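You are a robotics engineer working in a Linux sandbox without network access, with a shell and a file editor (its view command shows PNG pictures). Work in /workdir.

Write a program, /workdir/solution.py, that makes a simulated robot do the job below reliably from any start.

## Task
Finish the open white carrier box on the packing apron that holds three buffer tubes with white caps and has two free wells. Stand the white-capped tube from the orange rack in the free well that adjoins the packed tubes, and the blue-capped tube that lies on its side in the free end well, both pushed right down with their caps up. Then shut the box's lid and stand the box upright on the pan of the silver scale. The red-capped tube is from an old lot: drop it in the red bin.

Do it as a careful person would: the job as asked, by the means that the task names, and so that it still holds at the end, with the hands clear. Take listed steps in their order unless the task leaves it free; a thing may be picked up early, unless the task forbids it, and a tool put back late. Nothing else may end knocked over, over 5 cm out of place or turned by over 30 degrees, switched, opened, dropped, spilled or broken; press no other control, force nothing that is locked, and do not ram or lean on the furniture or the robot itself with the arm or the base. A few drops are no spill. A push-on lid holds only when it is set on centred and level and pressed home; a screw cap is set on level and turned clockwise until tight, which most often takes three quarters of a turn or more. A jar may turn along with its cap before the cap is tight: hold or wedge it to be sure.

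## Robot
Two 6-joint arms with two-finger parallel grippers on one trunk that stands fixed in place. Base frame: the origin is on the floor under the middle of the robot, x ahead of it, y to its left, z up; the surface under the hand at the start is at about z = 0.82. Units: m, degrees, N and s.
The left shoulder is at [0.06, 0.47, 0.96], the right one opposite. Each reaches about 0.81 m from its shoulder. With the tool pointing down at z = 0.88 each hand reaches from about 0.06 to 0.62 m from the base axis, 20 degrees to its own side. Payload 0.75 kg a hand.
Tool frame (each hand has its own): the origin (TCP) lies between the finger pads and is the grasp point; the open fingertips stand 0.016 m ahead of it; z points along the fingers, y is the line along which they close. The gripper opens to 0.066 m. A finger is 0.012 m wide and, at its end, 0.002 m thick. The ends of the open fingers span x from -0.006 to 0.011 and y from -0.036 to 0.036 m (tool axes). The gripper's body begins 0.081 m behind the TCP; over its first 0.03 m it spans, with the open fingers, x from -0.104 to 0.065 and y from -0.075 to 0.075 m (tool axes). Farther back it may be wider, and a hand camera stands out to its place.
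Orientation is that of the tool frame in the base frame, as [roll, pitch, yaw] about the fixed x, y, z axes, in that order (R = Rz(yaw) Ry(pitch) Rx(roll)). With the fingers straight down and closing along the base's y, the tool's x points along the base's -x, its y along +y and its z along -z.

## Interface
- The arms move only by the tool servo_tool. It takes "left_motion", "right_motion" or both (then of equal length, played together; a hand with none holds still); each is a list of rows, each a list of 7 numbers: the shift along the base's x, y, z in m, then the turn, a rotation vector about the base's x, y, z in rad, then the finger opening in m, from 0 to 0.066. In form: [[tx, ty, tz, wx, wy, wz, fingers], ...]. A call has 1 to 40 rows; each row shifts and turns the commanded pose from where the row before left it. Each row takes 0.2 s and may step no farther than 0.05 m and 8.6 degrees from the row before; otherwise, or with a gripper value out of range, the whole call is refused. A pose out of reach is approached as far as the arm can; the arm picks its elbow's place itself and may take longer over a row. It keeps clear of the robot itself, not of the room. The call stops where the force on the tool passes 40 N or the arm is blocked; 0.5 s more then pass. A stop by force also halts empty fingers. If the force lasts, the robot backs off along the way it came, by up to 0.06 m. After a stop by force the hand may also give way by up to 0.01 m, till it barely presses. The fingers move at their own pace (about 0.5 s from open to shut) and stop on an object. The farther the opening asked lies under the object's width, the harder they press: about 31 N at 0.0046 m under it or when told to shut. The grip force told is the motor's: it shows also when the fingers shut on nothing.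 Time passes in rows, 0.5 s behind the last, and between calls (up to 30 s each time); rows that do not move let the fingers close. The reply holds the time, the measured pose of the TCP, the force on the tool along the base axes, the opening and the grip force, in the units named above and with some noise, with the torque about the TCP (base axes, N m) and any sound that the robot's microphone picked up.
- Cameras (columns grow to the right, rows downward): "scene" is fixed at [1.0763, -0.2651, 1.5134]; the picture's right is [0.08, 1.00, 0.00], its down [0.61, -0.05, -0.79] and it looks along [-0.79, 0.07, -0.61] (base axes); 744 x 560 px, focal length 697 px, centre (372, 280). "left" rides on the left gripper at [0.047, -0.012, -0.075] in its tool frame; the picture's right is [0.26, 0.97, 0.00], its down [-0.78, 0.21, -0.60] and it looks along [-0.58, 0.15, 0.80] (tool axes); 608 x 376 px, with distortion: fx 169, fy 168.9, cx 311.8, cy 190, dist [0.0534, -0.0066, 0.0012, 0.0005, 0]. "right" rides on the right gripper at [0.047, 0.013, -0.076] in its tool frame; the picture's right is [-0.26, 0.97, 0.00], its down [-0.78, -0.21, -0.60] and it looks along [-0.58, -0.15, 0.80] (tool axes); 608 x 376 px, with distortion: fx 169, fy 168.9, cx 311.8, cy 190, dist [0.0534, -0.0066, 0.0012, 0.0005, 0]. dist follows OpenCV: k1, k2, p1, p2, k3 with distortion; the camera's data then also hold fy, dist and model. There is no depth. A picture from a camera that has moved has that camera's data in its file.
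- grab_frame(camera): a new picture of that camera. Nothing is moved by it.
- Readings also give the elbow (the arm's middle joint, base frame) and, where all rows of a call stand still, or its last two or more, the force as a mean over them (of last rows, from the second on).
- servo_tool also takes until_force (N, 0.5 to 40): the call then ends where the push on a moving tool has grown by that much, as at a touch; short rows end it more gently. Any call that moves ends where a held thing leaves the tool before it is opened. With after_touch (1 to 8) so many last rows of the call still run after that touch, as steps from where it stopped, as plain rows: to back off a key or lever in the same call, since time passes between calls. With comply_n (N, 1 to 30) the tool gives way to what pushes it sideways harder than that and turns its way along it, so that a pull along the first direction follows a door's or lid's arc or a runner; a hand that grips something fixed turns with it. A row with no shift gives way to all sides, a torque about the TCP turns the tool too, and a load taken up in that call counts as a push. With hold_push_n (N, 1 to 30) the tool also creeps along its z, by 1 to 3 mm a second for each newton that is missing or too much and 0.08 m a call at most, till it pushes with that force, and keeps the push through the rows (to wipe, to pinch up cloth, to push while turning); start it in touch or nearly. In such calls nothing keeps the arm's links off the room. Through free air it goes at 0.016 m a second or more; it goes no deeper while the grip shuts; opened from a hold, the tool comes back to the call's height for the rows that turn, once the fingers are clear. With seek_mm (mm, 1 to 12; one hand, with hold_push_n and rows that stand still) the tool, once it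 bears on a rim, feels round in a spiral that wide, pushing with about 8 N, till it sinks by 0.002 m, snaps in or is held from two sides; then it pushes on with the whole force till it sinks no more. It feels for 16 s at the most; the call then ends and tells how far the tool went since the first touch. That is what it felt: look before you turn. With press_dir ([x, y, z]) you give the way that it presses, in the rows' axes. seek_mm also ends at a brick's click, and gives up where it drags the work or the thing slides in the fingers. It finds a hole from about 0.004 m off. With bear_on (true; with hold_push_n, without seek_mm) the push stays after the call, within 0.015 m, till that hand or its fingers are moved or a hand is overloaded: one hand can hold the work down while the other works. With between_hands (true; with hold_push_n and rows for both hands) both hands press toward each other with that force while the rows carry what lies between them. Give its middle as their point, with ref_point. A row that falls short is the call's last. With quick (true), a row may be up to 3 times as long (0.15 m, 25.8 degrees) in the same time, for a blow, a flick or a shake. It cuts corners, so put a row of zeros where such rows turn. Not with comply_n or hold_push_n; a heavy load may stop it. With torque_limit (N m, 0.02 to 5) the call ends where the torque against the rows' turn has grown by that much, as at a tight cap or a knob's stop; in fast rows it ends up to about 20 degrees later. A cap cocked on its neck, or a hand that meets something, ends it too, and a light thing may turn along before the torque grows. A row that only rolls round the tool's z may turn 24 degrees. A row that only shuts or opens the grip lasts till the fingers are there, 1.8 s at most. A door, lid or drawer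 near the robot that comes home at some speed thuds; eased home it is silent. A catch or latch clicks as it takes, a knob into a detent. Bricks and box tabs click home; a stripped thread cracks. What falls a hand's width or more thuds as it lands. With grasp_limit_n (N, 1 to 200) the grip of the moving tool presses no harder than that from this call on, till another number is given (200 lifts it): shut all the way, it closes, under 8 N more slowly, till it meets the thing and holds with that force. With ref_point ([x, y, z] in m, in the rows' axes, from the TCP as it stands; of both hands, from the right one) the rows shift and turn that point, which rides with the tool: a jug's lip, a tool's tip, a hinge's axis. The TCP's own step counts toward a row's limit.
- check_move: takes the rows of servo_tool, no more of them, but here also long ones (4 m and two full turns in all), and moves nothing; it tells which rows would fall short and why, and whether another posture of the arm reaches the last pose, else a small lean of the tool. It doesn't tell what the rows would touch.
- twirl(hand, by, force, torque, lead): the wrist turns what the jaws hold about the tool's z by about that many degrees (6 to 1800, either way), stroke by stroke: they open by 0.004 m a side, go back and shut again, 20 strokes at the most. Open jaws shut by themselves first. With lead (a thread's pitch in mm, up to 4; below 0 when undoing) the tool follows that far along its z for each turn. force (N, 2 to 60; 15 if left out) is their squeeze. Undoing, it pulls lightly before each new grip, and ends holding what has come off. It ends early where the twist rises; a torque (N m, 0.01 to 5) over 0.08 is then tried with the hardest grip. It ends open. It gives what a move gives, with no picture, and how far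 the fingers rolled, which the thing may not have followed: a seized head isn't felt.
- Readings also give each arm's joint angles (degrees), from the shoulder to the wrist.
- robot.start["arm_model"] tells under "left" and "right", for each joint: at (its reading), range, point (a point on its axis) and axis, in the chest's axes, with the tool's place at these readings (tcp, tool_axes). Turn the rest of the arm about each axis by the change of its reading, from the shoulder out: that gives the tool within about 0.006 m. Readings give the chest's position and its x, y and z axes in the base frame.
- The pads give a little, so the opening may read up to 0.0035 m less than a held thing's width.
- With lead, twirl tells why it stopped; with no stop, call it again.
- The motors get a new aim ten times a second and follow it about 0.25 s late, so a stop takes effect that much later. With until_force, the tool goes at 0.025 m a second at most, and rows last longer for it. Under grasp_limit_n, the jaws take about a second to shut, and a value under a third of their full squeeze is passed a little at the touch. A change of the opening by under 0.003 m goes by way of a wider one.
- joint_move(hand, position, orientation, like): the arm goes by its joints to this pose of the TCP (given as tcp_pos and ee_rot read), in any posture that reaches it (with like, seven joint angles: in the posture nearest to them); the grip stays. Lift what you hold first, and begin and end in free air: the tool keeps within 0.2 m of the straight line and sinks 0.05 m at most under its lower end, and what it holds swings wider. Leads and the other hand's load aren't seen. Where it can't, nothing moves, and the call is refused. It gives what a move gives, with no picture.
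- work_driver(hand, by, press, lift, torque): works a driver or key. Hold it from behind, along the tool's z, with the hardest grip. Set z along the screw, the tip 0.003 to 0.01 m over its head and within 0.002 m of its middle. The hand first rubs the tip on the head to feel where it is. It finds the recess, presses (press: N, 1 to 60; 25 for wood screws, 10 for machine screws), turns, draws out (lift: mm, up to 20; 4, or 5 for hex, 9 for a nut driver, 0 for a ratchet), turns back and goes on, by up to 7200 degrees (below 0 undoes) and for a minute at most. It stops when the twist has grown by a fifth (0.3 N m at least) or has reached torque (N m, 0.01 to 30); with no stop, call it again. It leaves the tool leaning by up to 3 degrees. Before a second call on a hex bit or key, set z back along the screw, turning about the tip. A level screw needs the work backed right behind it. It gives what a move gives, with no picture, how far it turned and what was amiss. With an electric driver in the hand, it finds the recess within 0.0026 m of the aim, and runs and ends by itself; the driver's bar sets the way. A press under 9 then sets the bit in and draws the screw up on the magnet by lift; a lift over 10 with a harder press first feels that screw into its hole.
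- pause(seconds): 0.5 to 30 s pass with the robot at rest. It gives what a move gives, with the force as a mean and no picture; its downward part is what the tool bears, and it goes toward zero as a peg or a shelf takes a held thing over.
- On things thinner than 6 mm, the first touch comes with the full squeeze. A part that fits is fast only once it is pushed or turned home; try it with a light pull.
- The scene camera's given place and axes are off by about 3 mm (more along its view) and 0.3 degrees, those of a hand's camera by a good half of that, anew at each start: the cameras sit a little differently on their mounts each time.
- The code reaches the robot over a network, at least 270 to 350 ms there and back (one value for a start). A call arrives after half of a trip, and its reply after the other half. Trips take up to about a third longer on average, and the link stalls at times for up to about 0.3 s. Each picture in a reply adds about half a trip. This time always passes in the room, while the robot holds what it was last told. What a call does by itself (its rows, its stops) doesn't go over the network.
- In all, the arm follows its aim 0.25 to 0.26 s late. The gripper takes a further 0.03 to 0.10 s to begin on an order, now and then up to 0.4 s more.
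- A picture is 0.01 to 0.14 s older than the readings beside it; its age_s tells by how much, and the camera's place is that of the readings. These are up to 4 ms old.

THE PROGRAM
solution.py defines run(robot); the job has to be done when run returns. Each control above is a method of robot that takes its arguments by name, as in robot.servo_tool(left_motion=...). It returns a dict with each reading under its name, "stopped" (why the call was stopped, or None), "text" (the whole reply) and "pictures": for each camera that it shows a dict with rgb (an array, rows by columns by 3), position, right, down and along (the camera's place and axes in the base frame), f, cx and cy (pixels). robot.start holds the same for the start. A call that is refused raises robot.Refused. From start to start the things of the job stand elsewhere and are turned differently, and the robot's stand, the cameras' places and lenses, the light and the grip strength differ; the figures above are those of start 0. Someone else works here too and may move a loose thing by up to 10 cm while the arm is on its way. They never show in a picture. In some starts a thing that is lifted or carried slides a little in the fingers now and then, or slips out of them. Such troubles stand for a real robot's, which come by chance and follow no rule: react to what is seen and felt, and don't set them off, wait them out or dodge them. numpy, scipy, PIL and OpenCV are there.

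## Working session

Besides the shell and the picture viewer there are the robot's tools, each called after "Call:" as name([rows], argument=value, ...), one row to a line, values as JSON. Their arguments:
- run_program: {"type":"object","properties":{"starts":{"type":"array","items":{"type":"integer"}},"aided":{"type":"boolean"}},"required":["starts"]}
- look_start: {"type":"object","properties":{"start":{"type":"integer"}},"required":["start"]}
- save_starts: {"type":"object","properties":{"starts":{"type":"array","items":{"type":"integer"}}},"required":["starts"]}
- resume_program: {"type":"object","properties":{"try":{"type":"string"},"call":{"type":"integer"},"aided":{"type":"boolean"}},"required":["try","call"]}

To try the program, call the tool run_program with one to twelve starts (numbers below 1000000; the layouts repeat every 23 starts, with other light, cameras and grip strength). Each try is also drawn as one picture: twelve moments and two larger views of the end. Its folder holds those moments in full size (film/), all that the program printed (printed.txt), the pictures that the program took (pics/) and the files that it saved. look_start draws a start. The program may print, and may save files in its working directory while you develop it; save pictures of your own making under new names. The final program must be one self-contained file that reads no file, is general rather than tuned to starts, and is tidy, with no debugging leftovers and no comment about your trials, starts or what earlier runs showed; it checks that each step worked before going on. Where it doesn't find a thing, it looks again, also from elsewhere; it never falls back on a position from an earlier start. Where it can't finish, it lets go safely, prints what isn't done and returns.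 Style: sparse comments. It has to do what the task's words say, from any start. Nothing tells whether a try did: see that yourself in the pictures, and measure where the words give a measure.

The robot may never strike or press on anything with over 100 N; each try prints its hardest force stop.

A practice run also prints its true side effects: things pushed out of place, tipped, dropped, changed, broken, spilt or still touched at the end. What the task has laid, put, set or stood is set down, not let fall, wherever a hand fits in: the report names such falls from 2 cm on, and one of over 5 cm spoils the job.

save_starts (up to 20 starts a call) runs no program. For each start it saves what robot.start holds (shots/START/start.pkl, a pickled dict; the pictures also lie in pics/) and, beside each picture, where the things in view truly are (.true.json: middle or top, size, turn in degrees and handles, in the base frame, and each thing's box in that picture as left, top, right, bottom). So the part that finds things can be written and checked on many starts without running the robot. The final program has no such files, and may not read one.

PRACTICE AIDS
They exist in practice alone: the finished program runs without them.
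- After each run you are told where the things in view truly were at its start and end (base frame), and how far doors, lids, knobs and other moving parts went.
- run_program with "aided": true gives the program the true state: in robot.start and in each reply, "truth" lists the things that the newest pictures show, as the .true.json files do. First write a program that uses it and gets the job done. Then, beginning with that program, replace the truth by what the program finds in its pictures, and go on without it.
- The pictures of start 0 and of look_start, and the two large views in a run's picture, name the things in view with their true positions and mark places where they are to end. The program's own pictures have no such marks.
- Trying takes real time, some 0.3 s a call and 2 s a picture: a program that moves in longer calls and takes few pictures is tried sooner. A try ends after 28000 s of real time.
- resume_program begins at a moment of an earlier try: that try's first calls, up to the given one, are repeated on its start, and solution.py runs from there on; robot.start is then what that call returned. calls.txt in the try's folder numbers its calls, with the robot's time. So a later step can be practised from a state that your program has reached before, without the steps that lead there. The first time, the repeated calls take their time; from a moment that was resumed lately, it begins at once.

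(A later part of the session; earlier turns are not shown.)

```bash
cd /workdir && cat parts/e_rig.py parts/d_world.py
```

```text
# ---------------------------------------------------------------- the robot among the things

SIDES = ("left", "right")
PARKED = np.radians([-5, -50, 120, 0, 90, 0])
NEAR_SIDE, HEADROOM = 0.51, 0.1  # beyond the near side stand fixtures that are not all known
CAPS = {WHITE_TUBE: None, BLUE_TUBE: BLUE, RED_TUBE: RED}
BLOCKS = {BOX: [((-BOX_X, -BOX_Y, 0), (BOX_X, BOX_Y, BOX_TOP))],
          "lid": [((0.016, -BOX_Y, 0.056), (0.023, BOX_Y, 0.072)), ((0.0125, -BOX_Y, 0.072), (0.02, BOX_Y, 0.076))],
          SPARE: [((-0.022, -0.067, -0.006), (0.022, 0.067, 0)), ((-0.023, -0.047, 0), (0.023, 0.047, 0.076))],
          RACK: [((-RACK_X, -RACK_Y, 0), (RACK_X, RACK_Y, RACK_TOP))],
          SCALE: [((-SCALE_X, -SCALE_Y, 0), (SCALE_X, SCALE_Y, SCALE_TOP))],
          BIN: [((-0.052, -0.072, 0), (0.052, 0.072, 0.07))],
          **{tube: [((-CAP_R, -CAP_R, TIP[2]), (CAP_R, CAP_R, CAP / 2))] for tube in CAPS}}


def cheapest(options, what, most=12):
    cost, *choice = min(options, key=lambda option: option[0], default=(np.inf,))
    PLAN(what, cost, choice)
    if not cost < most:
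        raise Unreachable(f"no way to {what}")
    return choice


class Rig:
    def __init__(self, robot):
        self.robot, self.state, self.world, self.lid = robot, robot.start, World(), 120.0
        self.arms = {side: Arm(self, side) for side in SIDES}
        self.world.put("scene camera", View(robot.start["pictures"]["scene"]).pose, spread([0.003, 0.003, 0.005], 0.3))

    def other(self, arm):
        return self.arms[SIDES[arm.side == "left"]]

    def look(self, source, picture=None):
        view = View(picture or self.robot.grab_frame(camera=source)["pictures"][source])
        if source in self.arms:
            self.world.loosen(source, np.full(6, 0.015))
        view.camera = source + " camera"
        view.pose, view.unmasked = self.world.pose(view.camera), view.free.copy()
        for arm in self.arms.values():
            parts = [arm.tool @ finger_corners(arm.width, side) for side in (-1, 1)]
            if arm.side != source:
                joints, thick = arm.chain.links(arm.q)[2], 0.04 * np.vstack([np.eye(3), -np.eye(3)])
                parts += [arm.tool @ part for part in HAND_PARTS]
                parts += [np.vstack([joints[a] + thick, joints[b] + thick]) for a, b in ((1, 2), (2, 4))]
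            for points in parts:
                points = points[(view.pose.inv @ points)[:, 2] > 0.01]
                if len(points) > 2:
                    cover(view.free, view.project(points), 0, 2)
        return view

    def match(self, view, name, shape, loose=0.0, noise=(0.25 * MM, 0.4), begin=None):
        """Fits a thing's shape in a view, as far as the world and a further covariance let it move."""
        view.pose = self.world.pose(view.camera)
        prior, H = self.world.pose(name), self.world.between(name, view.camera)[1]
        cov = H @ self.world.cov @ H.T + spread(*noise) + loose
        if begin:
            found = fit(shape, [view], prior, cov, begin, (3, 2, 1.5, 1.5))
        else:
            rows = in_picture(view, prior, shape(prior.inv @ view.pose.p))[0][::5]
            J = pixel_jacobian(view, prior, rows[:, :3]).reshape(-1, 6)
            play = np.sqrt((J @ cov * J).sum() / max(len(rows), 1))
            found = search(shape, [view], prior, cov, int(np.clip(150 * play ** 2, 400, 20000)), 2 + int(min(play, 8) / 2))
        found.loose, found.revision = loose, (H, cov, found.pose.minus(prior), found.cov)
        return found

    def observe(self, view, name, shape, least, wider=(), **options):
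        """Lets the world learn from a view of a thing, which may have moved by one of the wider covariances.

        Gives the fit's merit beyond the least that is accepted, or 0."""
        found = self.match(view, name, shape, **options)
        for loose in wider:
            if found.merit < least + 0.2:
                moved = self.match(view, name, shape, loose, **options)
                found = moved if moved.merit > found.merit + 0.025 else found
        TRACE(self, view, name, shape, found, least)
        if found.merit > least:
            self.world.blur(name, found.loose)
            self.world.revise(*found.revision)
        return max(found.merit - least, 0)

    def calibrate(self, arm, view):
        view.free, masked = view.unmasked, view.free
        self.observe(view, arm.side, finger_shape(arm.width), 0.55, noise=(0.4 * MM, 0.05))
        view.free, view._slopes = masked, {}

    def body(self, arm, q):
        """Points on the hand and the arm behind the fingers, with their radii."""
        joints = arm.chain.links(q)[2]
        limbs = np.vstack([np.linspace(joints[1], joints[2], 6), np.linspace(joints[2], joints[4], 9)])
        return np.vstack([arm.tool_at(q) @ HAND_BODY, limbs]), np.r_[np.zeros(len(HAND_BODY)), np.full(15, 0.045)]

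    def surroundings(self, arm, skip=(), others=(), depth=np.inf):
        """A function that gives the distance of points from the bench, the things and the other arm's postures."""
        blocks = [(self.world.pose(name).inv, *np.array(block)) for name in THINGS
                  if self.world.knows(name) and name not in skip and name != arm.load
                  for block in BLOCKS[name] + BLOCKS["lid"] * (name == BOX and self.lid > 45)]
        other, trees = self.other(arm), []
        for q in others:
            points, radii = self.body(other, q)
            tree = cKDTree(np.vstack([points, other.tool_at(q) @ self.tips(other)]))
            trees.append((tree, np.pad(radii, (0, tree.n - len(radii)))))

        def distance(points, bench=BENCH):
            gaps = [points[:, 2] - bench, np.hypot(*points[:, :2].T) - 0.05, depth - points[:, 0]]
            for tree, radii in trees:
                apart, nearest = tree.query(points)
                gaps.append(apart - radii[nearest] - 0.012)
            for inverse, low, high in blocks:
                d = np.abs(inverse @ points - (low + high) / 2) - (high - low) / 2
                gaps.append(np.linalg.norm(np.maximum(d, 0), axis=1) + np.minimum(d.max(1), 0))
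            return np.min(gaps, 0)

        return distance

    def tips(self, arm, width=None):
        """Points on the fingers and on what they hold, in the tool's frame."""
        held = [self.world.value[arm.load] @ block_points(*BLOCKS[arm.load][0])] if arm.load else []
        return np.vstack([finger_points(arm.width if width is None else width), *held])

    def room(self, arm, q, distance, tips, bench=BENCH):
        """Clearance of the hand's body and of its tips."""
        points, radii = self.body(arm, q)
        return (distance(points) - radii).min(), distance(arm.tool_at(q) @ tips, bench).min()

    def cost(self, arm, goal, distance, tips, gap):
        """How awkward a pose is, with the fingers wanted a gap away from everything but the bench."""
        q = arm.joints(goal)
        if q is None:
            return np.inf
        body, tip = self.room(arm, q, distance, tips, 0.0)
        return arm.chain.strain(q) + np.exp((0.012 - body) / 0.008) + np.exp((gap - tip) / 0.002)

    def park(self, arm):
        if np.abs(arm.q - PARKED).max() > 0.1:
            self.travel(arm, PARKED)

    def park_both(self):
        for arm in sorted(self.arms.values(), key=lambda arm: -arm.tool.p[2]):
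            self.park(arm)

    def travel(self, arm, goal, opening=None, clear=0.04):
        """Goes to a pose or to joint angles, and back again if it is stopped on the way."""
        goal = arm.joints(goal) if isinstance(goal, Pose) else goal
        if goal is None:
            raise Unreachable(f"the {arm.side} arm does not reach")
        path = [arm.q] + self.route(arm, goal, opening, clear)
        if not arm.follow(path[1:], opening):
            arm.grip(arm.opening)  # shows whether a load has slipped out here
            reached = np.argmin([norm(q - arm.q) for q in path])
            arm.follow(path[max(reached - 1, 0)::-1])
            raise Failed(f"the {arm.side} arm was stopped on its way")

    def route(self, arm, goal, opening, clear):
        """The lowest way to joint angles that keeps clear of everything."""
        distance, tips = self.surroundings(arm, others=[self.other(arm).q]), self.tips(arm, opening)
        ends = [min(self.room(arm, q, distance, tips)) for q in (arm.q, goal)]
        best, least = (-np.inf, None), []
        for points in (arm.tool @ tips, arm.tool_at(goal) @ tips):
            least.append((BENCH + HEADROOM - points[:, 2].min()) * (points[:, 0].max() > NEAR_SIDE))
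        for lift in (0, 0.02, 0.04, 0.065, 0.1, 0.15, 0.22):
            stops = [arm.q, self.raised(arm, arm.q, max(lift, least[0])), self.raised(arm, goal, max(lift, least[1])), goal]
            path = [q for a, b in zip(stops, stops[1:]) if np.abs(a - b).max() > 1e-4 for q in arm.sweep(a, b)] or [goal]
            places = np.array([arm.chain.forward(q).p for q in [arm.q] + path])
            gone = np.cumsum(np.linalg.norm(np.diff(places, axis=0), axis=1))
            wanted = np.minimum(np.minimum(ends[0] + 0.25 * gone, ends[1] + 0.25 * (gone[-1] - gone)) - 0.004, clear)
            spare = min(min(self.room(arm, q, distance, tips)) - w for q, w in zip(path, wanted))
            best = max(best, (spare, path), key=lambda pair: pair[0])
            if spare > 0:
                break
        ROUTE(arm, lift, best[0], ends)
        if best[0] < -0.75 * clear:
            raise Unreachable(f"no clear way for the {arm.side} arm")
        return best[1]

    @staticmethod
    def raised(arm, q, height):
        """The hand straight above where it is at q, or else lifted from the shoulder."""
        above = arm.joints(arm.tool_at(q).shifted(height * Z), q)
        if above is None or arm.chain.strain(above) > 0.3 + arm.chain.strain(q):
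            above = q + np.eye(6)[1] * height / arm.chain.jacobian(q)[2, 1]
        return above


# ---------------------------------------------------------------- where everything is

SLACK = np.radians([0.08, 0.12, 0.12, 0.4, 0.35, 0.3])


class World:
    """A Kalman filter over a tree of frames: the things, the cameras and the errors in the arms' readings."""

    def __init__(self):
        self.value, self.parent, self.arms, self.stale, self.cov = {}, {}, {}, set(), np.zeros((0, 0))

    def slot(self, name):
        first = 6 * list(self.value).index(name)
        return slice(first, first + 6)

    def put(self, name, value, cov, parent=None):
        if name not in self.value:
            self.cov = np.pad(self.cov, (0, 6))
        self.value[name], self.parent[name] = value, parent
        self.stale.discard(name)
        own = self.slot(name)
        self.cov[own, :] = self.cov[:, own] = 0
        self.cov[own, own] = cov

    def saved(self):
        return dict(self.value), self.cov.copy()

    def restore(self, saved):
        self.value, self.cov = dict(saved[0]), saved[1].copy()

    def forget(self, name):
        self.stale.add(name)

    def knows(self, name):
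        return name is None or (name in self.value and name not in self.stale and self.knows(self.parent[name]))

    def add_arm(self, arm):
        self.arms[arm.side] = arm
        for part, size in (("zero", np.radians([1.2, 1, 1, 3, 2.5, 3])), ("slack", SLACK),
                           ("sag", np.radians([0.01, 1.5, 1.5, 4, 4, 0.01]))):
            self.put((arm.side, part), np.zeros(6), np.diag(size ** 2))
        self.put(arm.side, Pose(), spread(0.001, 0.2))

    def loosen(self, side, turned):
        own, kept = self.slot((side, "slack")), np.exp(-np.abs(turned) / 0.25)
        self.value[side, "slack"] *= kept
        self.cov[own, :] *= kept[:, None]
        self.cov[:, own] *= kept
        self.cov[own, own] += np.diag((1 - kept ** 2) * SLACK ** 2)

    def blur(self, name, cov):
        self.cov[self.slot(name), self.slot(name)] += cov

    def offsets(self, side, q):
        lever = self.arms[side].chain.jacobian(q)[2]
        return self.value[side, "zero"] + self.value[side, "slack"] + self.value[side, "sag"] * lever

    def place(self, name):
        """A frame's pose, and how it depends on the states."""
        H = np.zeros((6, len(self.cov)))
        if name is None:
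            return Pose(), H
        if name in self.arms:
            chain, q = self.arms[name].chain, self.arms[name].q
            base, J = chain.forward(q + self.offsets(name, q)), chain.jacobian(q)
            motion = np.vstack([base.R.T @ J[:3], base.R.T @ J[3:]])
            for part, lever in (("zero", 1), ("slack", 1), ("sag", J[2])):
                H[:, self.slot((name, part))] = motion * lever
        else:
            base, H = self.place(self.parent[name])
        pose = base @ self.value[name]
        H = carrier(base, pose) @ H
        H[:, self.slot(name)] += np.eye(6)
        return pose, H

    def pose(self, name):
        return self.place(name)[0]

    def between(self, name, other):
        """A frame's pose in another one, and how it depends on the states."""
        (pose, H), (base, G) = self.place(name), self.place(other)
        return base.inv @ pose, H - carrier(base, pose) @ G

    def doubt(self, name, other=None):
        H = self.between(name, other)[1]
        return H @ self.cov @ H.T

    def attach(self, name, parent, cov):
        """Lets a frame ride on another one from now on."""
        (pose, H), own = self.between(name, parent), self.slot(name)
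        change = np.eye(len(self.cov))
        change[own] = H
        self.value[name], self.parent[name], self.cov = pose, parent, change @ self.cov @ change.T
        self.blur(name, cov)

    def revise(self, H, before, shift, after):
        """Takes in that H times the states, known with covariance `before`, is off by `shift`."""
        gain = self.cov @ H.T @ np.linalg.inv(before)
        self.cov = self.cov - gain @ (before - after) @ gain.T
        self.cov = (self.cov + self.cov.T) / 2
        for name, d in zip(list(self.value), (gain @ shift).reshape(-1, 6)):
            value = self.value[name]
            self.value[name] = value.nudged(d) if isinstance(value, Pose) else value + d
```

```bash
cd /workdir && cat parts/f_find.py; cat exp_fold.py build.sh tools/ed.py
```

```text
# ---------------------------------------------------------------- finding things

UPRIGHT, LYING = Pose(BENCH * Z), Pose((BENCH + CAP_R) * Z, tool_axes(0, 92))
# How a thing rests and how well its level is known; a spot on it, the cue (channel, size, contrast) that marks the
# spot and the radius at which the cue has faded; from how far and how steeply to look; the merit that proves a find.
Sign = namedtuple("Sign", "rest level spot cue radius far steep proof")
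SIGNS = {RACK: Sign(UPRIGHT, 0.2 * MM, RACK_TOP * Z, (ORANGE, 151, 0.3), None, 0.19, 88, 0.33),
         SCALE: Sign(UPRIGHT, 0.2 * MM, np.array([-58, -45, 20]) * MM, (GREY, 25, -0.25), 0.0155, 0.24, 88, 0.4),
         BIN: Sign(UPRIGHT, 0.2 * MM, 0.035 * Z, (RED, 201, 0.4), None, 0.26, 88, 0.34),
         BOX: Sign(UPRIGHT, 0.2 * MM, 0.049 * Z, (GREY, 25, 0.2), None, 0.16, 88, 0.38),
         SPARE: Sign(UPRIGHT.shifted(0.006 * Z), 0.5 * MM, FEET[3], (GREY, 61, -0.5), None, 0.2, 88, 0.34),
         WHITE_TUBE: Sign(LYING, 0.3 * MM, 0 * Z, None, None, 0.15, 88, 0.42),
         BLUE_TUBE: Sign(LYING, 0.3 * MM, 0 * Z, (BLUE, 25, 0.12), 0.018, 0.15, 88, 0.36),
         RED_TUBE: Sign(LYING.shifted(0.002 * Z), 2 * MM, 0 * Z, (RED, 25, 0.16), 0.018, 0.15, 88, 0.26)}
SHUT_BOX = Sign(UPRIGHT, 0.2 * MM, 0.025 * Z, None, None, 0.16, 40, 0.42)
APRON = np.array([[0.235, -0.62], [0.72, 0.62]])
LOOKOUTS = [np.array([x, y, BENCH]) for x in (0.35, 0.55) for y in (0, 0.22, -0.22, 0.42, -0.42)]


def standing(shift, yaw):
    """Covariance of a thing that stands on the bench."""
    return spread([shift, shift, 0.2 * MM], [0.15, 0.15, yaw])


class Scout(Rig):
    def __init__(self, robot):
        super().__init__(robot)
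        self.packed, self.last = 3, {}

    def sign(self, name):
        return SHUT_BOX if name == BOX and self.lid <= 45 else SIGNS[name]

    def bare_shape(self, name):
        if name in CAPS:
            return tube_shape(CAPS[name])
        return {BOX: box_shape(min(self.packed, 4), self.lid), SPARE: spare_shape, RACK: rack_shape,
                SCALE: scale_shape, BIN: bin_shape}[name]

    def shape(self, name):
        """A thing's shape, less what the box, the packed caps or the rack hide of a tube."""
        if name not in CAPS:
            return self.bare_shape(name)
        outline, plates, sunk = tube_shape(CAPS[name], self.world.pose(name).R[2, 2] > 0.8), [], None
        if self.world.knows(BOX):
            box = self.world.between(BOX, name)[0]
            caps = (np.array([-CAP_R, BOX_Y, 0.047]), 2 * CAP_R * X, (0.5 * MM - self.packed * PITCH - 0.002) * Y)
            plates = [(box @ corner, box.R @ u, box.R @ v) for corner, u, v in box_plates(self.lid) + [caps]]
        if self.world.knows(RACK):
            tube = self.world.between(name, RACK)[0]
            sunk = tube if (np.abs(tube.p[:2]) < (RACK_X, RACK_Y)).all() else None

        def shape(eye):
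            rows = clear_of_plates(outline(eye), eye, plates)
            return rows[(sunk @ rows[:, :3])[:, 2] > RACK_TOP] if sunk else rows

        return shape

    def in_sight(self, view, name, share=0.6):
        pose, view.pose = self.world.pose(name), self.world.pose(view.camera)
        rows = self.shape(name)(pose.inv @ view.pose.p)
        return len(in_picture(view, pose, rows)[0]) > share * len(rows)

    def see(self, view, name, least=0.39, wider=()):
        return self.observe(view, name, self.shape(name), least, wider)

    def see_together(self, views, name, loose):
        """Learns from views that must agree on whether a thing has moved, and where to."""
        before, outcomes = self.world.saved(), []
        for moved, order in ((0, views), (1, views), (1, views[::-1])):
            self.world.restore(before)
            self.world.blur(name, moved * loose)
            merit = sum(self.see(view, name) for view in order)
            outcomes.append((merit - 0.04 * moved, self.world.saved()))
        merit, after = max(outcomes, key=lambda outcome: outcome[0])
        note('  together', np.round([o[0] for o in outcomes], 2))
        self.world.restore(after)
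        return merit > 0

    def survey(self, source, but=None, picture=None):
        """Takes a picture and learns from the larger things in it where the camera truly is."""
        view = self.look(source, picture)
        for name in (RACK, SCALE, BOX):
            if name != but and self.world.knows(name) and self.in_sight(view, name):
                self.see(view, name)
        view.pose = self.world.pose(view.camera)
        return view

    def eyeing(self, arm, target, far, head, dip, roll=0):
        """The tool's pose that shows a target just clear of the fingertips."""
        camera, sight = self.world.value[arm.camera].p, about(Z, head) @ about(Y, dip) @ X
        R = tool_axes(head, 98 - dip, roll)
        return holding(aligning(R @ unit([-0.16, -10 * camera[1], 1]), sight) @ R, target - far * sight, camera)

    def peer(self, target, far, but=None, depth=np.inf, opening=OPEN, steep=88, facing=0):
        """Looks down on a place with the free hand that gets there best."""
        options = []
        for arm in (arm for arm in self.arms.values() if not arm.load):
            swing, distance = wrap(heading(target - arm.chain.shoulder) - facing), self.surroundings(arm, depth=depth)
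            for share, dip in product((0, 0.25, 0.5, 1), (88, 75, 62, 50, 35)):
                goal = self.eyeing(arm, target, far, facing + share * swing, dip)
                cost = ((steep - dip) / 30) ** 2 + (share * swing / steep) ** 2 + norm(goal.p - arm.tool.p)
                options.append((cost + self.cost(arm, goal, distance, finger_points(opening), 0.02), arm, goal))
        arm, goal = cheapest(options, "look there")
        self.park(self.other(arm))
        self.travel(arm, goal, opening)
        return self.survey(arm.side, but)

    def lookouts(self, name, last, scene):
        """Views that may show a thing: the scene camera's, then the hands', beginning where the thing was last."""
        if name != BOX:
            if scene:
                yield scene
            self.park_both()
            yield self.survey("scene")
        targets = LOOKOUTS if last is None else sorted([last, *LOOKOUTS], key=lambda target: norm(target - last))
        for target in targets[:2 if name == SPARE else None]:
            with suppress(Unreachable):
                yield self.peer(target, 0.28, depth=np.inf if target is last else NEAR_SIDE, opening=0.01,
                                steep=self.sign(name).steep)

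    def candidates(self, view, name, near=None, within=0.05):
        """Fits of a thing on the apron, best first: where its cue shows, and with or without it right at a place."""
        sign, free = self.sign(name), view.free.copy()
        for other in (RACK, BIN, BOX, SPARE) + (SCALE,) * (name == SPARE):
            if self.world.knows(other):
                corners = self.world.pose(other) @ np.vstack([block_points(*block) for block in BLOCKS[other]])
                if (view.pose.inv @ corners)[:, 2].min() > 0.02:
                    cover(free, view.project(corners), 0, 4)
        rows, columns = 2 * np.array(np.nonzero(free[::2, ::2]))
        pixels = np.c_[columns, rows].astype(float)
        places = view.onto(pixels, (sign.rest @ sign.spot)[2])
        keep = ((places[:, :2] > APRON[0]) & (places[:, :2] < APRON[1])).all(1)
        keep &= np.linalg.norm(places - view.pose.p, axis=1) < view.f[0] / 350
        if sign.cue:
            keep &= view.patches(*sign.cue)[rows, columns]
        if sign.radius and keep.any():
            channel, _, contrast = sign.cue
            keep[keep] = view.contrast(places[keep], sign.radius, channel, np.sign(contrast)) > 0.7 * abs(contrast)
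        if near is not None:
            apart = np.linalg.norm(places[:, :2] - near[:2], axis=1)
            keep = (keep & (apart < within)) | (apart < 0.012)
        fits = hunt(view, self.bare_shape(name), sign.rest, sign.spot, pixels[keep])
        for found in fits:
            found.merit += self.further_merit(view, name, found.pose)
        HUNT(self, view, name, sorted(fits, key=lambda found: -found.merit))
        return sorted(fits, key=lambda found: -found.merit)

    def further_merit(self, view, name, pose):
        """What else speaks for a find: the box's three caps, the spare box's white in its black fixture,
        a cap's colour, that a white tube's edges end with it."""
        def values(channel, points):
            return sample(view.channels[channel], view.project(pose @ points))

        def score(shape, at):
            return fit(shape, [view], at, spread(0.4 * MM, 0.5), reaches=(2, 1.5)).score

        if name == BOX and self.lid > 45:
            return 0.4 * (score(lambda eye: np.vstack(cap_rings(3)), pose) - 0.6)
        if name == SPARE:
            card = segment((0, -0.03, 0.03), (0, 0.03, 0.03))[:, :3] + BOX_X * X * np.sign((pose.inv @ view.pose.p)[0])
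            return 0.4 * min(np.median(values(GREY, card)) - np.median(values(GREY, FEET)) - 0.6, 0.15)
        if name not in CAPS:
            return 0.0
        line = np.outer(np.arange(-0.052, 0.013, 0.002), Z)
        red = (name != RED_TUBE) * 1.5 * np.clip(np.sort(values(RED, line))[-2] - 0.08, 0, 0.2)
        if name != WHITE_TUBE:
            own = view.contrast(pose @ np.outer((-0.002, 0, 0.002), Z), 0.018, CAPS[name], rank=6).min()
            return min(1.5 * (own - 0.15), 0.15) - red
        if self.world.knows(BLUE_TUBE) and norm(pose @ (TIP / 2) - self.world.pose(BLUE_TUBE) @ (TIP / 2)) < 0.02:
            return -1.0
        beyond = max(score(tube_shape(), pose.shifted(way * pose.R[:, 2])) for way in (-0.05, 0.05))
        return -red - max(beyond - 0.27, 0)

    def adopt(self, view, name, found):
        """Puts a thing into the world where a hunt found it."""
        sign, axis = SIGNS[name], 2 if name in CAPS else 0
        R = about(Z, heading(found.pose.R[:, axis]) - heading(sign.rest.R[:, axis])) @ sign.rest.R
        pose = Pose((*found.pose.p[:2], sign.rest.p[2]), R)
        self.world.put(name, pose, level_spread(pose, [0.03, 0.03, sign.level], [0.2, 0.2, 10]))
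        self.observe(view, name, self.shape(name), -1, begin=found.pose)

    def find(self, name, scene=None):
        """Hunts for a thing in one view after another, and has a close look at what may be it."""
        sign, last, doubted = self.sign(name), self.last.get(name), []
        for view in self.lookouts(name, last, scene):
            for found in self.candidates(view, name, None if sign.cue else last, 0.17)[:2]:
                spot = found.pose @ sign.spot
                again = any(norm(spot - other) < 0.025 for other in doubted)
                if found.merit > sign.proof + (0.1 if name in (RACK, SCALE, BIN, SPARE) else 0.2 if again else np.inf):
                    return self.adopt(view, name, found)
                if again or found.merit < 0.7 * sign.proof:
                    continue
                doubted.append(spot)
                trusted = name in (RACK, RED_TUBE) or (last is not None and norm(spot - last) < 0.14)
                with suppress(Unreachable):
                    close = self.peer(found.pose @ np.mean(BLOCKS[name][0], 0), sign.far, depth=np.inf if trusted else NEAR_SIDE,
                                      steep=sign.steep)
                    for better in self.candidates(close, name, spot)[:1]:
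                        if better.merit > sign.proof:
                            return self.adopt(close, name, better)
        raise Missing(f"the {name} is nowhere to be seen")

    def find_in_rack(self, name):
        """Looks for the hole from which a pale tube stands out."""
        view = self.peer(self.world.pose(RACK) @ (0.03 * Z), 0.19, RACK)
        if not self.see(view, RACK, 0.36, [standing(0.01, 6)]):
            raise Lost(RACK)
        view.pose, rack = self.world.pose(view.camera), self.world.pose(RACK)
        tint = sample(view.channels[ORANGE], view.project(rack @ (RACK_HOLES[:, None] + np.outer((0, 0.004, 0.008, 0.014), Z))))
        pale = (np.median(tint) - tint.max(1)) / np.median(tint)
        note('holes', pale.round(2), np.median(tint))
        if pale.max() > 0.3:
            place = Pose(RACK_HOLES[pale.argmax()] * (1, 1, 0) + 0.003 * Z - TIP)
            self.world.put(name, place, spread([0.7 * MM, 0.7 * MM, 0.3 * MM], [1, 1, 0.1]), RACK)
            self.see(view, name, 0.3)
        else:
            self.last[name] = rack.p

    def lose(self, name):
        """Forgets where a thing is, but for where to begin looking."""
        place = np.r_[self.world.pose(name).p[:2], BENCH]
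        self.world.forget(name)
        if name == RACK and self.world.parent.get(WHITE_TUBE) == RACK:
            self.world.forget(WHITE_TUBE)
        self.last[name] = place
        if name == WHITE_TUBE and norm(place - self.world.pose(RACK).p) < 0.1:
            del self.last[name]

    def need(self, *names):
        for name in names:
            if name == WHITE_TUBE and not self.world.knows(name) and name not in self.last:
                self.need(RACK)
                self.find_in_rack(name)
            if name == WHITE_TUBE and not self.world.knows(name):
                with suppress(Missing):
                    self.need(BLUE_TUBE)  # in glare it would pass for the white one
            if not self.world.knows(name):
                self.find(name)

    def look_round(self):
        pictures = self.robot.start["pictures"]
        for arm in self.arms.values():
            self.calibrate(arm, self.look(arm.side, pictures[arm.side]))
        scene = self.look("scene", pictures["scene"])
        for name in (RACK, BIN, SCALE, SPARE, BOX):
            with suppress(Failed):
                self.find(name, scene)

WATCH_FOLD=True
def run(robot):
    job=Job(RECORD(robot)); job.look_round()
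    note('STEP shut the lid',job.robot.n)
    job.achieve(job.shut)
#!/bin/bash
cd /workdir; cat parts/*.py tools/tracing.py "$1" > solution.py; python -c "import ast;ast.parse(open('solution.py').read())"
def sub(f,a,b):
    f='/workdir/parts/'+f; s=open(f).read(); assert s.count(a)>=1,(f,a); open(f,'w').write(s.replace(a,b,1))
def between(f,a,b,new):
    f='/workdir/parts/'+f; s=open(f).read(); i=s.index(a); j=len(s) if b is None else s.index(b,i); open(f,'w').write(s[:i]+new+s[j:])
```

```bash
cd /workdir && cat parts/b_zshapes.py parts/b_zfit.py
```

```text
# ---------------------------------------------------------------- the things
# The carrier's frame: origin under its middle, x toward the hinge, y toward the packed end.

BENCH = 0.82
THINGS = RACK, SCALE, BIN, BOX, SPARE, WHITE_TUBE, BLUE_TUBE, RED_TUBE = (
    "rack", "scale", "bin", "box", "spare box", "white-capped tube", "blue-capped tube", "red-capped tube")
BOX_X, BOX_Y, BOX_TOP, CARD = 11 * MM, 40 * MM, 51 * MM, 0.6 * MM
PITCH, WELL_FLOOR, WELL_MOUTH = 15 * MM, 2 * MM, 32.5 * MM
LID, FLAP = 22 * MM, 11 * MM
TUBE, CAP, CAP_R, BODY_R = 47 * MM, 9 * MM, 6.5 * MM, 5.25 * MM
STRIPE = (28.7 * MM, 1.8 * MM, 32.8 * MM)


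def lid_axes(lid):
    a = np.radians(lid)
    return np.array([-np.cos(a), 0, np.sin(a)]), np.array([-np.sin(a), 0, -np.cos(a)])


def box_plates(lid):
    a, b, h = BOX_X - CARD / 2, BOX_Y - CARD / 2, BOX_TOP
    out, inward = lid_axes(lid)
    hinge = np.array([BOX_X, -b, h])
    return [(np.array([-a, -b, 0]), 2 * b * Y, h * Z), (np.array([a, -b, 0]), 2 * b * Y, h * Z),
            (np.array([-a, -b, 0]), 2 * a * X, h * Z), (np.array([-a, b, 0]), 2 * a * X, h * Z),
            (hinge, 2 * b * Y, LID * out), (hinge + LID * out, 2 * b * Y, FLAP * inward)]


def cap_rings(tubes):
    return [ring((0, (2 - i) * PITCH, WELL_FLOOR + TUBE), 6.2 * MM, -1, 14) for i in range(tubes)]


def box_shape(tubes, lid=120.0):
    a, b, h, c = BOX_X, BOX_Y, BOX_TOP, CARD
    level, thick, reach = STRIPE
    rim = [segment((c - a, c - b, h), (c - a, b - c, h), -X)]
    rim += [segment((c - a, s * (b - c), h), (a - c, s * (b - c), h), s * Y, step=1.5 * MM) for s in (-1, 1)]
    stripe = [segment((-a, -reach, level + s * thick / 2), (-a, reach, level + s * thick / 2), -s * Z, BLUE, 0.7)
              for s in (-1, 1)]
    stripe += [segment((-a, s * reach, level - thick / 3), (-a, s * reach, level + thick / 3), -s * Y, BLUE, 2.5) for s in (-1, 1)]

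    def shape(eye):
        front, back, ends = eye[0] < -a, eye[0] > a, [eye[1] < -b, eye[1] > b]
        parts = (rim + cap_rings(tubes) if lid > 45 else []) + (stripe if eye[0] < -a - 0.25 * norm(eye - level * Z) else [])
        for sx, side in ((-1, front), (1, back)):
            if side:
                parts.append(segment((sx * a, -b, 0), (sx * a, b, 0), weight=0.6))
            for sy, end in zip((-1, 1), ends):
                if side or end:
                    parts.append(segment((sx * a, sy * b, 0), (sx * a, sy * b, h), weight=0.7))
        for sy, end in zip((-1, 1), ends):
            if end:
                parts.append(segment((-a, sy * b, 0), (a, sy * b, 0), weight=0.6))
        out, _ = lid_axes(lid)
        corners = [np.array([a, s * b, h]) for s in (-1, 1)]
        parts += [segment(p, p + LID * out, weight=0.4) for p in corners]
        parts.append(segment(corners[0] + LID * out, corners[1] + LID * out, weight=0.4))
        if lid <= 45 or back:
            parts.append(segment(*corners, weight=0.4))
        return clear_of_plates(np.vstack(parts), eye, box_plates(lid))

    return shape


FEET = np.array([(x, y, 0) for x in (-14, 14) for y in (-58, 58)]) * MM


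def spare_shape(eye):
    """The other box, by the black fixture that it stands in."""
    parts, wall = [segment((-BOX_X, -BOX_Y, BOX_TOP), (-BOX_X, BOX_Y, BOX_TOP), weight=0.5)], 0.021 * Z
    for out, along, inner in ((21.5 * MM * X, 66.5 * MM * Y, BOX_X * X), (66.5 * MM * Y, 21.5 * MM * X, BOX_Y * Y)):
        for s in (-1, 1):
            near = (eye - s * out) @ (s * out) > 0
            middle, side = s * out - 0.006 * Z * near, (BOX_X, BOX_Y, 0) - inner
            parts.append(segment(middle - along, middle + along, s * out + (eye - middle) * near, step=5 * MM))
            if near:
                parts.append(segment(s * inner + wall - side, s * inner + wall + side, Z, weight=1.5))
    parts.append(segment((0.022, -BOX_Y, 0.07), (0.022, BOX_Y, 0.07), weight=0.3))
    parts += [segment((s * BOX_X, t * BOX_Y, 0.022), (s * BOX_X, t * BOX_Y, BOX_TOP), weight=0.5) for s in (-1, 1) for t in (-1, 1)]
    return clear_of_plates(np.vstack(parts), eye, box_plates(120)[:5])


# A tube's frame: origin in the middle of its cap, z away from its tip. The label's blue band goes only part way round.
TIP, BAND = (CAP / 2 - TUBE) * Z, -28.8 * MM * Z


def tube_shape(channel=None, upright=False):
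    """The cap's colour is in the channel; a white cap that stands upright is brightest on top."""
    look = {} if channel is None else {"channel": channel}

    def shape(eye):
        across = unit(eye * (1, 1, 0))
        side, parts = np.cross(Z, across), []
        for radius, low, high, cap in ((BODY_R, TIP, -CAP / 2 * Z, False), (CAP_R, -CAP / 2 * Z, CAP / 2 * Z, True)):
            near = min(radius / norm(eye[:2]), 0.9)
            for s in (-1, 1):
                out = radius * (near * across + s * np.sqrt(1 - near ** 2) * side)
                parts.append(segment(out + low, out + high, -out if cap and look else None,
                                     step=(1.2 if cap else 2) * MM, **(look if cap else {})))
        lit = upright and not look and unit(eye)[2] > 0.25
        for radius, level, up, cap in ((BODY_R, TIP[2], -1, False), (CAP_R, -CAP / 2, -1, True), (CAP_R, CAP / 2, 1, True)):
            if lit and up > 0:
                parts.append(ring(level * Z, 6.2 * MM, -1, 24))
                continue
            rows = ring(level * Z, radius, n=24, **(look if cap else {}))
            rows[:, 6:9] = -up * Z * bool(cap and look)
            far = (eye[2] - level) * up > 0 and (up > 0 or not cap)
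            parts.append(rows[rows[:, :3] @ across / radius * (-1 if far else 1) > 0.3])
        for s in (-1, 1):
            rows = ring(BAND + s * 1.1 * MM * Z, BODY_R, n=24, channel=BLUE, due=0.25)
            rows[:, 6:9] = -s * Z
            parts.append(rows[rows[:, :3] @ across > 0.4 * BODY_R])
        return np.vstack(parts)

    return shape


RACK_X, RACK_Y, RACK_TOP = 68 * MM, 29 * MM, 22 * MM
RACK_HOLES = np.array([(26 * MM * i, 13 * MM * j, RACK_TOP) for i in range(-2, 3) for j in (-1, 1)])


def rack_shape(eye):
    parts = [ring(hole, 6.3 * MM, 1, 8, weight=0.7) for hole in RACK_HOLES]
    for out, along in ((RACK_X * X, RACK_Y * Y), (RACK_Y * Y, RACK_X * X)):
        for out in (out, -out):
            level = 0 * Z if (eye - out) @ out > 0 else RACK_TOP * Z
            parts.append(segment(out - along + level, out + along + level, -out - (eye - level) * (level[2] == 0),
                                 ORANGE, step=5 * MM))
    return np.vstack(parts)


# The scale's frame: x away from its display.
SCALE_X, SCALE_Y, SCALE_TOP, PAN = 77 * MM, 69.5 * MM, 18 * MM, np.array([18, 0, 18]) * MM


def scale_shape(eye):
    r, up = 19 * MM, SCALE_TOP * Z
    parts = [ring(up + np.array([-58, -45, 2]) * MM, 9 * MM, 1, 12)]
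    for s in (-1, 1):
        parts += [segment(up + (r - SCALE_X, s * SCALE_Y, 0), up + (SCALE_X - r, s * SCALE_Y, 0), step=6 * MM),
                  segment(up + (s * SCALE_X, r - SCALE_Y, 0), up + (s * SCALE_X, SCALE_Y - r, 0), step=6 * MM),
                  segment(up + (-0.058 + s * 0.012, -0.03, 0), up + (-0.058 + s * 0.012, 0.03, 0), step=6 * MM),
                  segment(up + (-0.07, s * 0.03, 0), up + (-0.046, s * 0.03, 0), step=6 * MM)]
        for t in (-1, 1):
            arc = ring(up + (s * (SCALE_X - r), t * (SCALE_Y - r), 0), r, n=20)
            parts.append(arc[(s * arc[:, 4] > 0.1) & (-t * arc[:, 3] > 0.1)])
    return np.vstack(parts)


# The bin's frame: y away from its low end.
BIN_CORNERS = np.array([(i * x, j * y, z) for x, y, z in ((46, 65, 0), (48.5, 67.5, 68)) for i in (-1, 1) for j in (-1, 1)]) * MM


def bin_shape(eye):
    middle = BIN_CORNERS.mean(0)
    sight = (BIN_CORNERS - eye) @ aligning(Z, middle - eye)
    outline = BIN_CORNERS[cv2.convexHull((sight[:, :2] / sight[:, 2:]).astype(np.float32), returnPoints=False)[:, 0]]
    return np.vstack([segment(a, b, 2 * middle - a - b, RED, step=7 * MM) for a, b in zip(outline, np.roll(outline, 1, 0))
                      if min(a[2], b[2]) == 0 or max(a[1], b[1]) > 0])


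# Sections of a finger, from its tip back: the tool's z, the least and the greatest x, the thickness.
FINGER = np.array([[16, -2, 8.5, 2], [-20, -10, 19, 12], [-52, -17, 30, 19], [-60, -16, 26, 19]]) * MM


def finger_corners(width, side):
    return np.array([(x, side * (width / 2 + t), z) for z, low, high, thick in FINGER for x in (low, high) for t in (0, thick)])


def finger_points(width):
    points = []
    for z in np.linspace(FINGER[0, 0], -0.08, 13):
        low, high, thick = (np.interp(-z, -FINGER[:, 0], column) for column in FINGER.T[1:])
        across = np.linspace(low, high, int((high - low) / 0.009) + 2)
        points += [(x, side * (width / 2 + t), z) for x in across for side in (-1, 1) for t in (0, thick)]
    return np.array(points)


def finger_shape(width):
    parts = []
    for s in (-1, 1):
        low, high, low_back, high_back = np.array(
            [(-1.3, 0, 16), (8.3, 0, 16), (-11.1, 2.4 * s, -14), (14.4, 13.6 * s, -14)]) * MM + s * width / 2 * Y
        parts += [segment(low, high, Z - s * Y, step=1.4 * MM), segment(low, low_back, -X - s * Y, step=3.2 * MM),
                  segment(high, high_back, X, step=3.2 * MM)]
    return lambda eye: np.vstack(parts)


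def block_points(low, high, step=0.02):
    axes = [np.linspace(a, b, int((b - a) / step) + 2) for a, b in zip(low, high)]
    return np.stack(np.meshgrid(*axes), -1).reshape(-1, 3)


HAND_PARTS = [block_points(np.array(low) * MM, np.array(high) * MM) for low, high in (
    ((-22, -75, -125), (30, 75, -81)), ((35, -24, -100), (65, 24, -75)),
    ((-104, -23, -125), (-25, 23, -81)), ((-35, -35, -235), (35, 35, -130)))]
HAND_BODY = np.vstack(HAND_PARTS)


# ---------------------------------------------------------------- fitting shapes to edges
# An edge sample is a row: point, tangent, direction of its brighter side (or 0), channel, weight,
# and the weight with which it is missed if the picture lacks it.

def edge_rows(points, tangents, bright=None, channel=GREY, weight=1.0, due=1.0):
    rows = np.zeros((len(points), 12))
    rows[:, :3], rows[:, 3:6], rows[:, 9:] = points, unit(tangents), (channel, weight, due * weight)
    if bright is not None:
        rows[:, 6:9] = bright
    return rows


def segment(a, b, *look, step=2.5 * MM, **more):
    a, b = np.asarray(a, float), np.asarray(b, float)
    n = max(2, round(norm(b - a) / step))
    return edge_rows(a + np.outer((np.arange(n) + 0.5) / n, b - a), b - a, *look, **more)


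def ring(centre, radius, outward=0, n=16, **look):
    """A level circle; outward is 1 if it is brighter outside, -1 if inside."""
    a = np.arange(n) * 2 * np.pi / n
    spokes = np.c_[np.cos(a), np.sin(a), 0 * a]
    return edge_rows(centre + radius * spokes, np.cross(Z, spokes), outward * spokes, **look)


def clear_of_plates(rows, eye, plates):
    """The samples that no plate (corner, side, side) hides from the eye."""
    sight, keep = eye - rows[:, :3], np.ones(len(rows), bool)
    for corner, u, v in plates:
        n = np.cross(u, v)
        s = (corner - rows[:, :3]) @ n / (sight @ n + 1e-18)
        hit = rows[:, :3] + s[:, None] * sight - corner
        a, b = hit @ u / (u @ u), hit @ v / (v @ v)
        keep &= ~((s * np.linalg.norm(sight, axis=1) > 1.5 * MM) & (s < 1) & (a > 0) & (a < 1) & (b > 0) & (b < 1))
    return rows[keep]


def projected(view, pose, rows):
    """Pixels, picture normals and polarities of the samples."""
    points = rows[:, :3]
    at, along, toward = view.project(pose @ np.array([points, points + 0.2 * MM * rows[:, 3:6], points + 0.2 * MM * rows[:, 6:9]]))
    normal = unit((along - at)[:, ::-1] * (-1, 1))
    return at, normal, np.sign(((toward - at) * normal).sum(1))


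def in_picture(view, pose, rows):
    """The samples that are in sight, and their projection."""
    at, normal, polarity = projected(view, pose, rows)
    ahead = (view.pose.inv @ (pose @ rows[:, :3]))[:, 2] > 0.015
    keep = view.sees(at, 3) & ahead
    return rows[keep], at[keep], normal[keep], polarity[keep]


def pixel_jacobian(view, pose, points):
    base = view.project(pose @ points)
    return np.stack([(view.project(pose.nudged(1e-5 * e) @ points) - base) / 1e-5 for e in np.eye(6)], -1)


def find_edges(view, rows, at, normal, polarity, reach):
    """Offset along the normal of the likeliest edge near each sample, and its strength (0 to 1)."""
    steps = np.arange(-reach - 1.5, reach + 1.6, 0.5)
    profile = np.zeros((len(rows), len(steps)), np.float32)
    tangent = normal[:, ::-1] * (1, -1)
    for channel in np.unique(rows[:, 9]).astype(int):
        m = rows[:, 9] == channel
        line = at[m, None] + steps[:, None] * normal[m, None]
        profile[m] = sum(sample(view.channels[channel], line + s * tangent[m, None], cv2.INTER_CUBIC) for s in (-1, 0, 1)) / 3
    slope = profile[:, 2:] - profile[:, :-2]
    slope = np.where(polarity[:, None] == 0, np.abs(slope), slope * polarity[:, None])
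    left, mid, right, steps = slope[:, :-2], slope[:, 1:-1], slope[:, 2:], steps[2:-2]
    strength = np.maximum(mid, 0) / (np.abs(mid) + 0.03 / view.softness ** 2)
    merit = np.where((mid >= left) & (mid >= right), np.sqrt(np.maximum(mid, 0)), 0) * np.exp(-(steps / reach) ** 2)
    i, best = np.arange(len(rows)), merit.argmax(1)
    l, m, r = left[i, best], mid[i, best], right[i, best]
    offset = steps[best] + 0.25 * np.clip((l - r) / np.minimum(l - 2 * m + r, -1e-6), -1, 1)
    return offset, np.where(merit[i, best] > 0, strength[i, best], 0)


class Fit:
    def __init__(self, pose, cov, score, seen, cost):
        self.pose, self.cov, self.score, self.seen, self.cost = pose, cov, score, seen, cost
        self.merit = score - 0.006 * cost


def fit(shape, views, prior, cov, begin=None, reaches=(4, 3, 2, 1.5, 1.5)):
    """Moves a shape from its prior pose onto the edges in the views."""
    pose, known = begin or prior, np.linalg.inv(cov)
    for reach in reaches:
        J, offsets, weights, seen, glaring = [np.zeros((0, 6))], [[]], [[]], 0.0, 0.0
        for view in views:
            rows, at, normal, polarity = in_picture(view, pose, shape(pose.inv @ view.pose.p))
            if len(rows):
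                offset, strength = find_edges(view, rows, at, normal, polarity, reach)
                J.append(np.einsum("ni,nij->nj", normal, pixel_jacobian(view, pose, rows[:, :3])))
                offsets.append(offset)
                weights.append(strength * rows[:, 10])
                seen += rows[:, 11].sum()
                glaring += rows[:, 11] @ view.glare[tuple(np.round(at).astype(int).T[::-1])]
        J, offsets, weights = np.vstack(J), np.concatenate(offsets), np.concatenate(weights)
        d, pull = np.zeros(6), prior.minus(pose)
        for width in np.linspace(reach, 0.3 * reach, 4):
            w = weights / (1 + ((offsets - J @ d) / width) ** 2) ** 2
            info = J.T @ (w[:, None] * J) + known
            d = np.linalg.solve(info, J.T @ (w * offsets) + known @ pull)
        pose = pose.nudged(d)
    score = (weights * np.exp(-((offsets - J @ d) / 0.9) ** 2)).sum() / max(seen - 0.7 * glaring, 12)
    away = pose.minus(prior)
    return Fit(pose, np.linalg.inv(info), score, seen, away @ known @ away)


def agreement(view, rows, pixels, normal, polarity, blur):
    """How well the picture's slopes suit the samples, for many trial placings at once."""
    u = np.clip(pixels[..., 0] + 0.5, 0, view.width - 1).astype(int)
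    v = np.clip(pixels[..., 1] + 0.5, 0, view.height - 1).astype(int)
    slope = view.slopes(blur)[rows[:, 9].astype(int), v, u]
    across = slope[..., 0] * normal[:, 0] + slope[..., 1] * normal[:, 1]
    across = np.where(polarity == 0, np.abs(across), np.maximum(across * polarity, 0))
    return across ** 2 @ rows[:, 10]


def search(shape, views, prior, cov, tries=16000, keep=6):
    """Like fit, but first tries poses from all over the prior."""
    random, root, known = np.random.default_rng(0), np.linalg.cholesky(cov), np.linalg.inv(cov)
    sights = [(view, *in_picture(view, prior, shape(prior.inv @ view.pose.p))) for view in views]
    sights = [(view, *[a[::1 + len(a) // 130] for a in rest]) for view, *rest in sights if len(rest[0])]
    if not sights:
        return Fit(prior, cov, 0.0, 0.0, 0.0)
    J = np.concatenate([pixel_jacobian(view, prior, rows[:, :3]) for view, rows, *_ in sights]).reshape(-1, 6)
    motion = J.T @ J / len(J)

    def rate(nudges, blur):
        turns, total = Rotation.from_rotvec(nudges[:, 3:]).as_matrix(), 0
        for view, rows, _, normal, polarity in sights:
            pixels = view.project(prior @ (rows[:, :3] @ turns.transpose(0, 2, 1) + nudges[:, None, :3]))
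            total += agreement(view, rows, pixels, normal, polarity, blur)
        return total / sum(s[1][:, 10].sum() for s in sights) - 0.002 * (nudges @ known * nudges).sum(1)

    def peaks(nudges, scores, n, apart):
        found = []
        while len(found) < n and scores.max() > -9:
            found.append(nudges[scores.argmax()])
            d = nudges - found[-1]
            scores = np.where((d @ motion * d).sum(1) < apart ** 2, -9, scores)
        return np.array(found)

    nudges = random.standard_normal((tries, 6)) @ root.T * 1.15
    nudges = peaks(nudges, np.concatenate([rate(part, 2.0) for part in np.array_split(nudges, 8)]), 5 * keep, 3)
    for size in (1.2, 0.6):
        near = np.linalg.cholesky(np.linalg.inv(motion / size ** 2 + 4 * known))
        trials = nudges[:, None] + np.vstack([np.zeros(6), random.standard_normal((60, 6)) @ near.T])
        scores = rate(trials.reshape(-1, 6), 1.2).reshape(len(nudges), -1)
        nudges = trials[np.arange(len(nudges)), scores.argmax(1)]
    fits = [fit(shape, views, prior, cov, prior.nudged(d), (3, 2, 1.5)) for d in peaks(nudges, scores.max(1), keep, 2)]
    best = max(fits, key=lambda f: f.merit)
    return fit(shape, views, prior, cov, best.pose, (2.5, 2, 1.5, 1.5))


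def clutter(view, shape, pose):
    """How busy the picture is right around a shape, from 0 to 1."""
    inside = np.zeros_like(view.free)
    at = projected(view, pose, shape(pose.inv @ view.pose.p))[0]
    cv2.fillConvexPoly(inside, cv2.convexHull(np.round(at).astype(np.int32)), 1)
    apart = cv2.distanceTransform(1 - inside, cv2.DIST_L2, 3)
    around = view.slopes(1.6)[GREY][(apart > 4) & (apart < 14) & (view.free > 0)]
    return float((around ** 2).sum() / max(len(around), 1))


def hunt(view, shape, rest, spot, pixels, keep=8):
    """Fits of a shape that rests like `rest` at any heading, with a spot of it at one of the pixels; best first."""
    level, trials = (rest @ spot)[2], []
    tiles = (pixels // (view.f[0] / 8)) @ (1000, 1)
    for tile in np.unique(tiles):
        choices = pixels[tiles == tile]
        centre, yaw = choices.mean(0), 0.0
        middle, places = view.onto(centre, level), view.onto(choices, level)
        while yaw < 360:
            R = about(Z, yaw) @ rest.R
            pose = Pose(middle - R @ spot, R)
            rows = shape(pose.inv @ view.pose.p)
            rows = rows[::1 + len(rows) // 70]
            at, normal, polarity = projected(view, pose, rows)
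            scores = agreement(view, rows, at + (choices - centre)[:, None], normal, polarity, 1.6) / rows[:, 10].sum()
            trials.append((scores.max(), Pose(places[scores.argmax()] - R @ spot, R)))
            yaw += np.clip(500 / np.ptp(at, axis=0).max(), 5, 15)
    picked = []
    for _, pose in sorted(trials, key=lambda trial: -trial[0]):
        if len(picked) < 4 * keep and all(norm(pose.p - p.p) > 0.01 or norm(rotvec(pose.R @ p.R.T)) > 0.6 for p in picked):
            picked.append(pose)
    cov = level_spread(rest, [0.003, 0.003, 0.002], [1, 1, 5])

    def ranked(fits):
        for found in fits:
            unseen = 1 - found.seen / shape(found.pose.inv @ view.pose.p)[:, 11].sum()
            found.merit -= 0.4 * clutter(view, shape, found.pose) + 0.6 * max(unseen - 0.15, 0)
        return sorted(fits, key=lambda found: -found.merit)

    fits = ranked([fit(shape, [view], pose, cov, reaches=(3, 2, 1.5)) for pose in picked])
    return ranked([search(shape, [view], found.pose, cov, 1200, 2) for found in fits[:keep]])


def level_spread(pose, shift, degrees):
    """A covariance given along the base's axes, in the axes of a pose."""
    axes = np.kron(np.eye(2), pose.R)
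    return axes.T @ spread(shift, degrees) @ axes


def spread(shift, degrees):
    """Covariance of a pose in its own axes."""
    return np.diag(np.r_[np.ones(3) * shift, np.radians(np.ones(3) * degrees)] ** 2 + 1e-12)


def carrier(source, target):
    """Takes a small motion of a frame to that of another frame that is rigid with it."""
    d = target.inv @ source
    return np.block([[d.R, np.cross(d.p, d.R.T).T], [np.zeros((3, 3)), d.R]])
```

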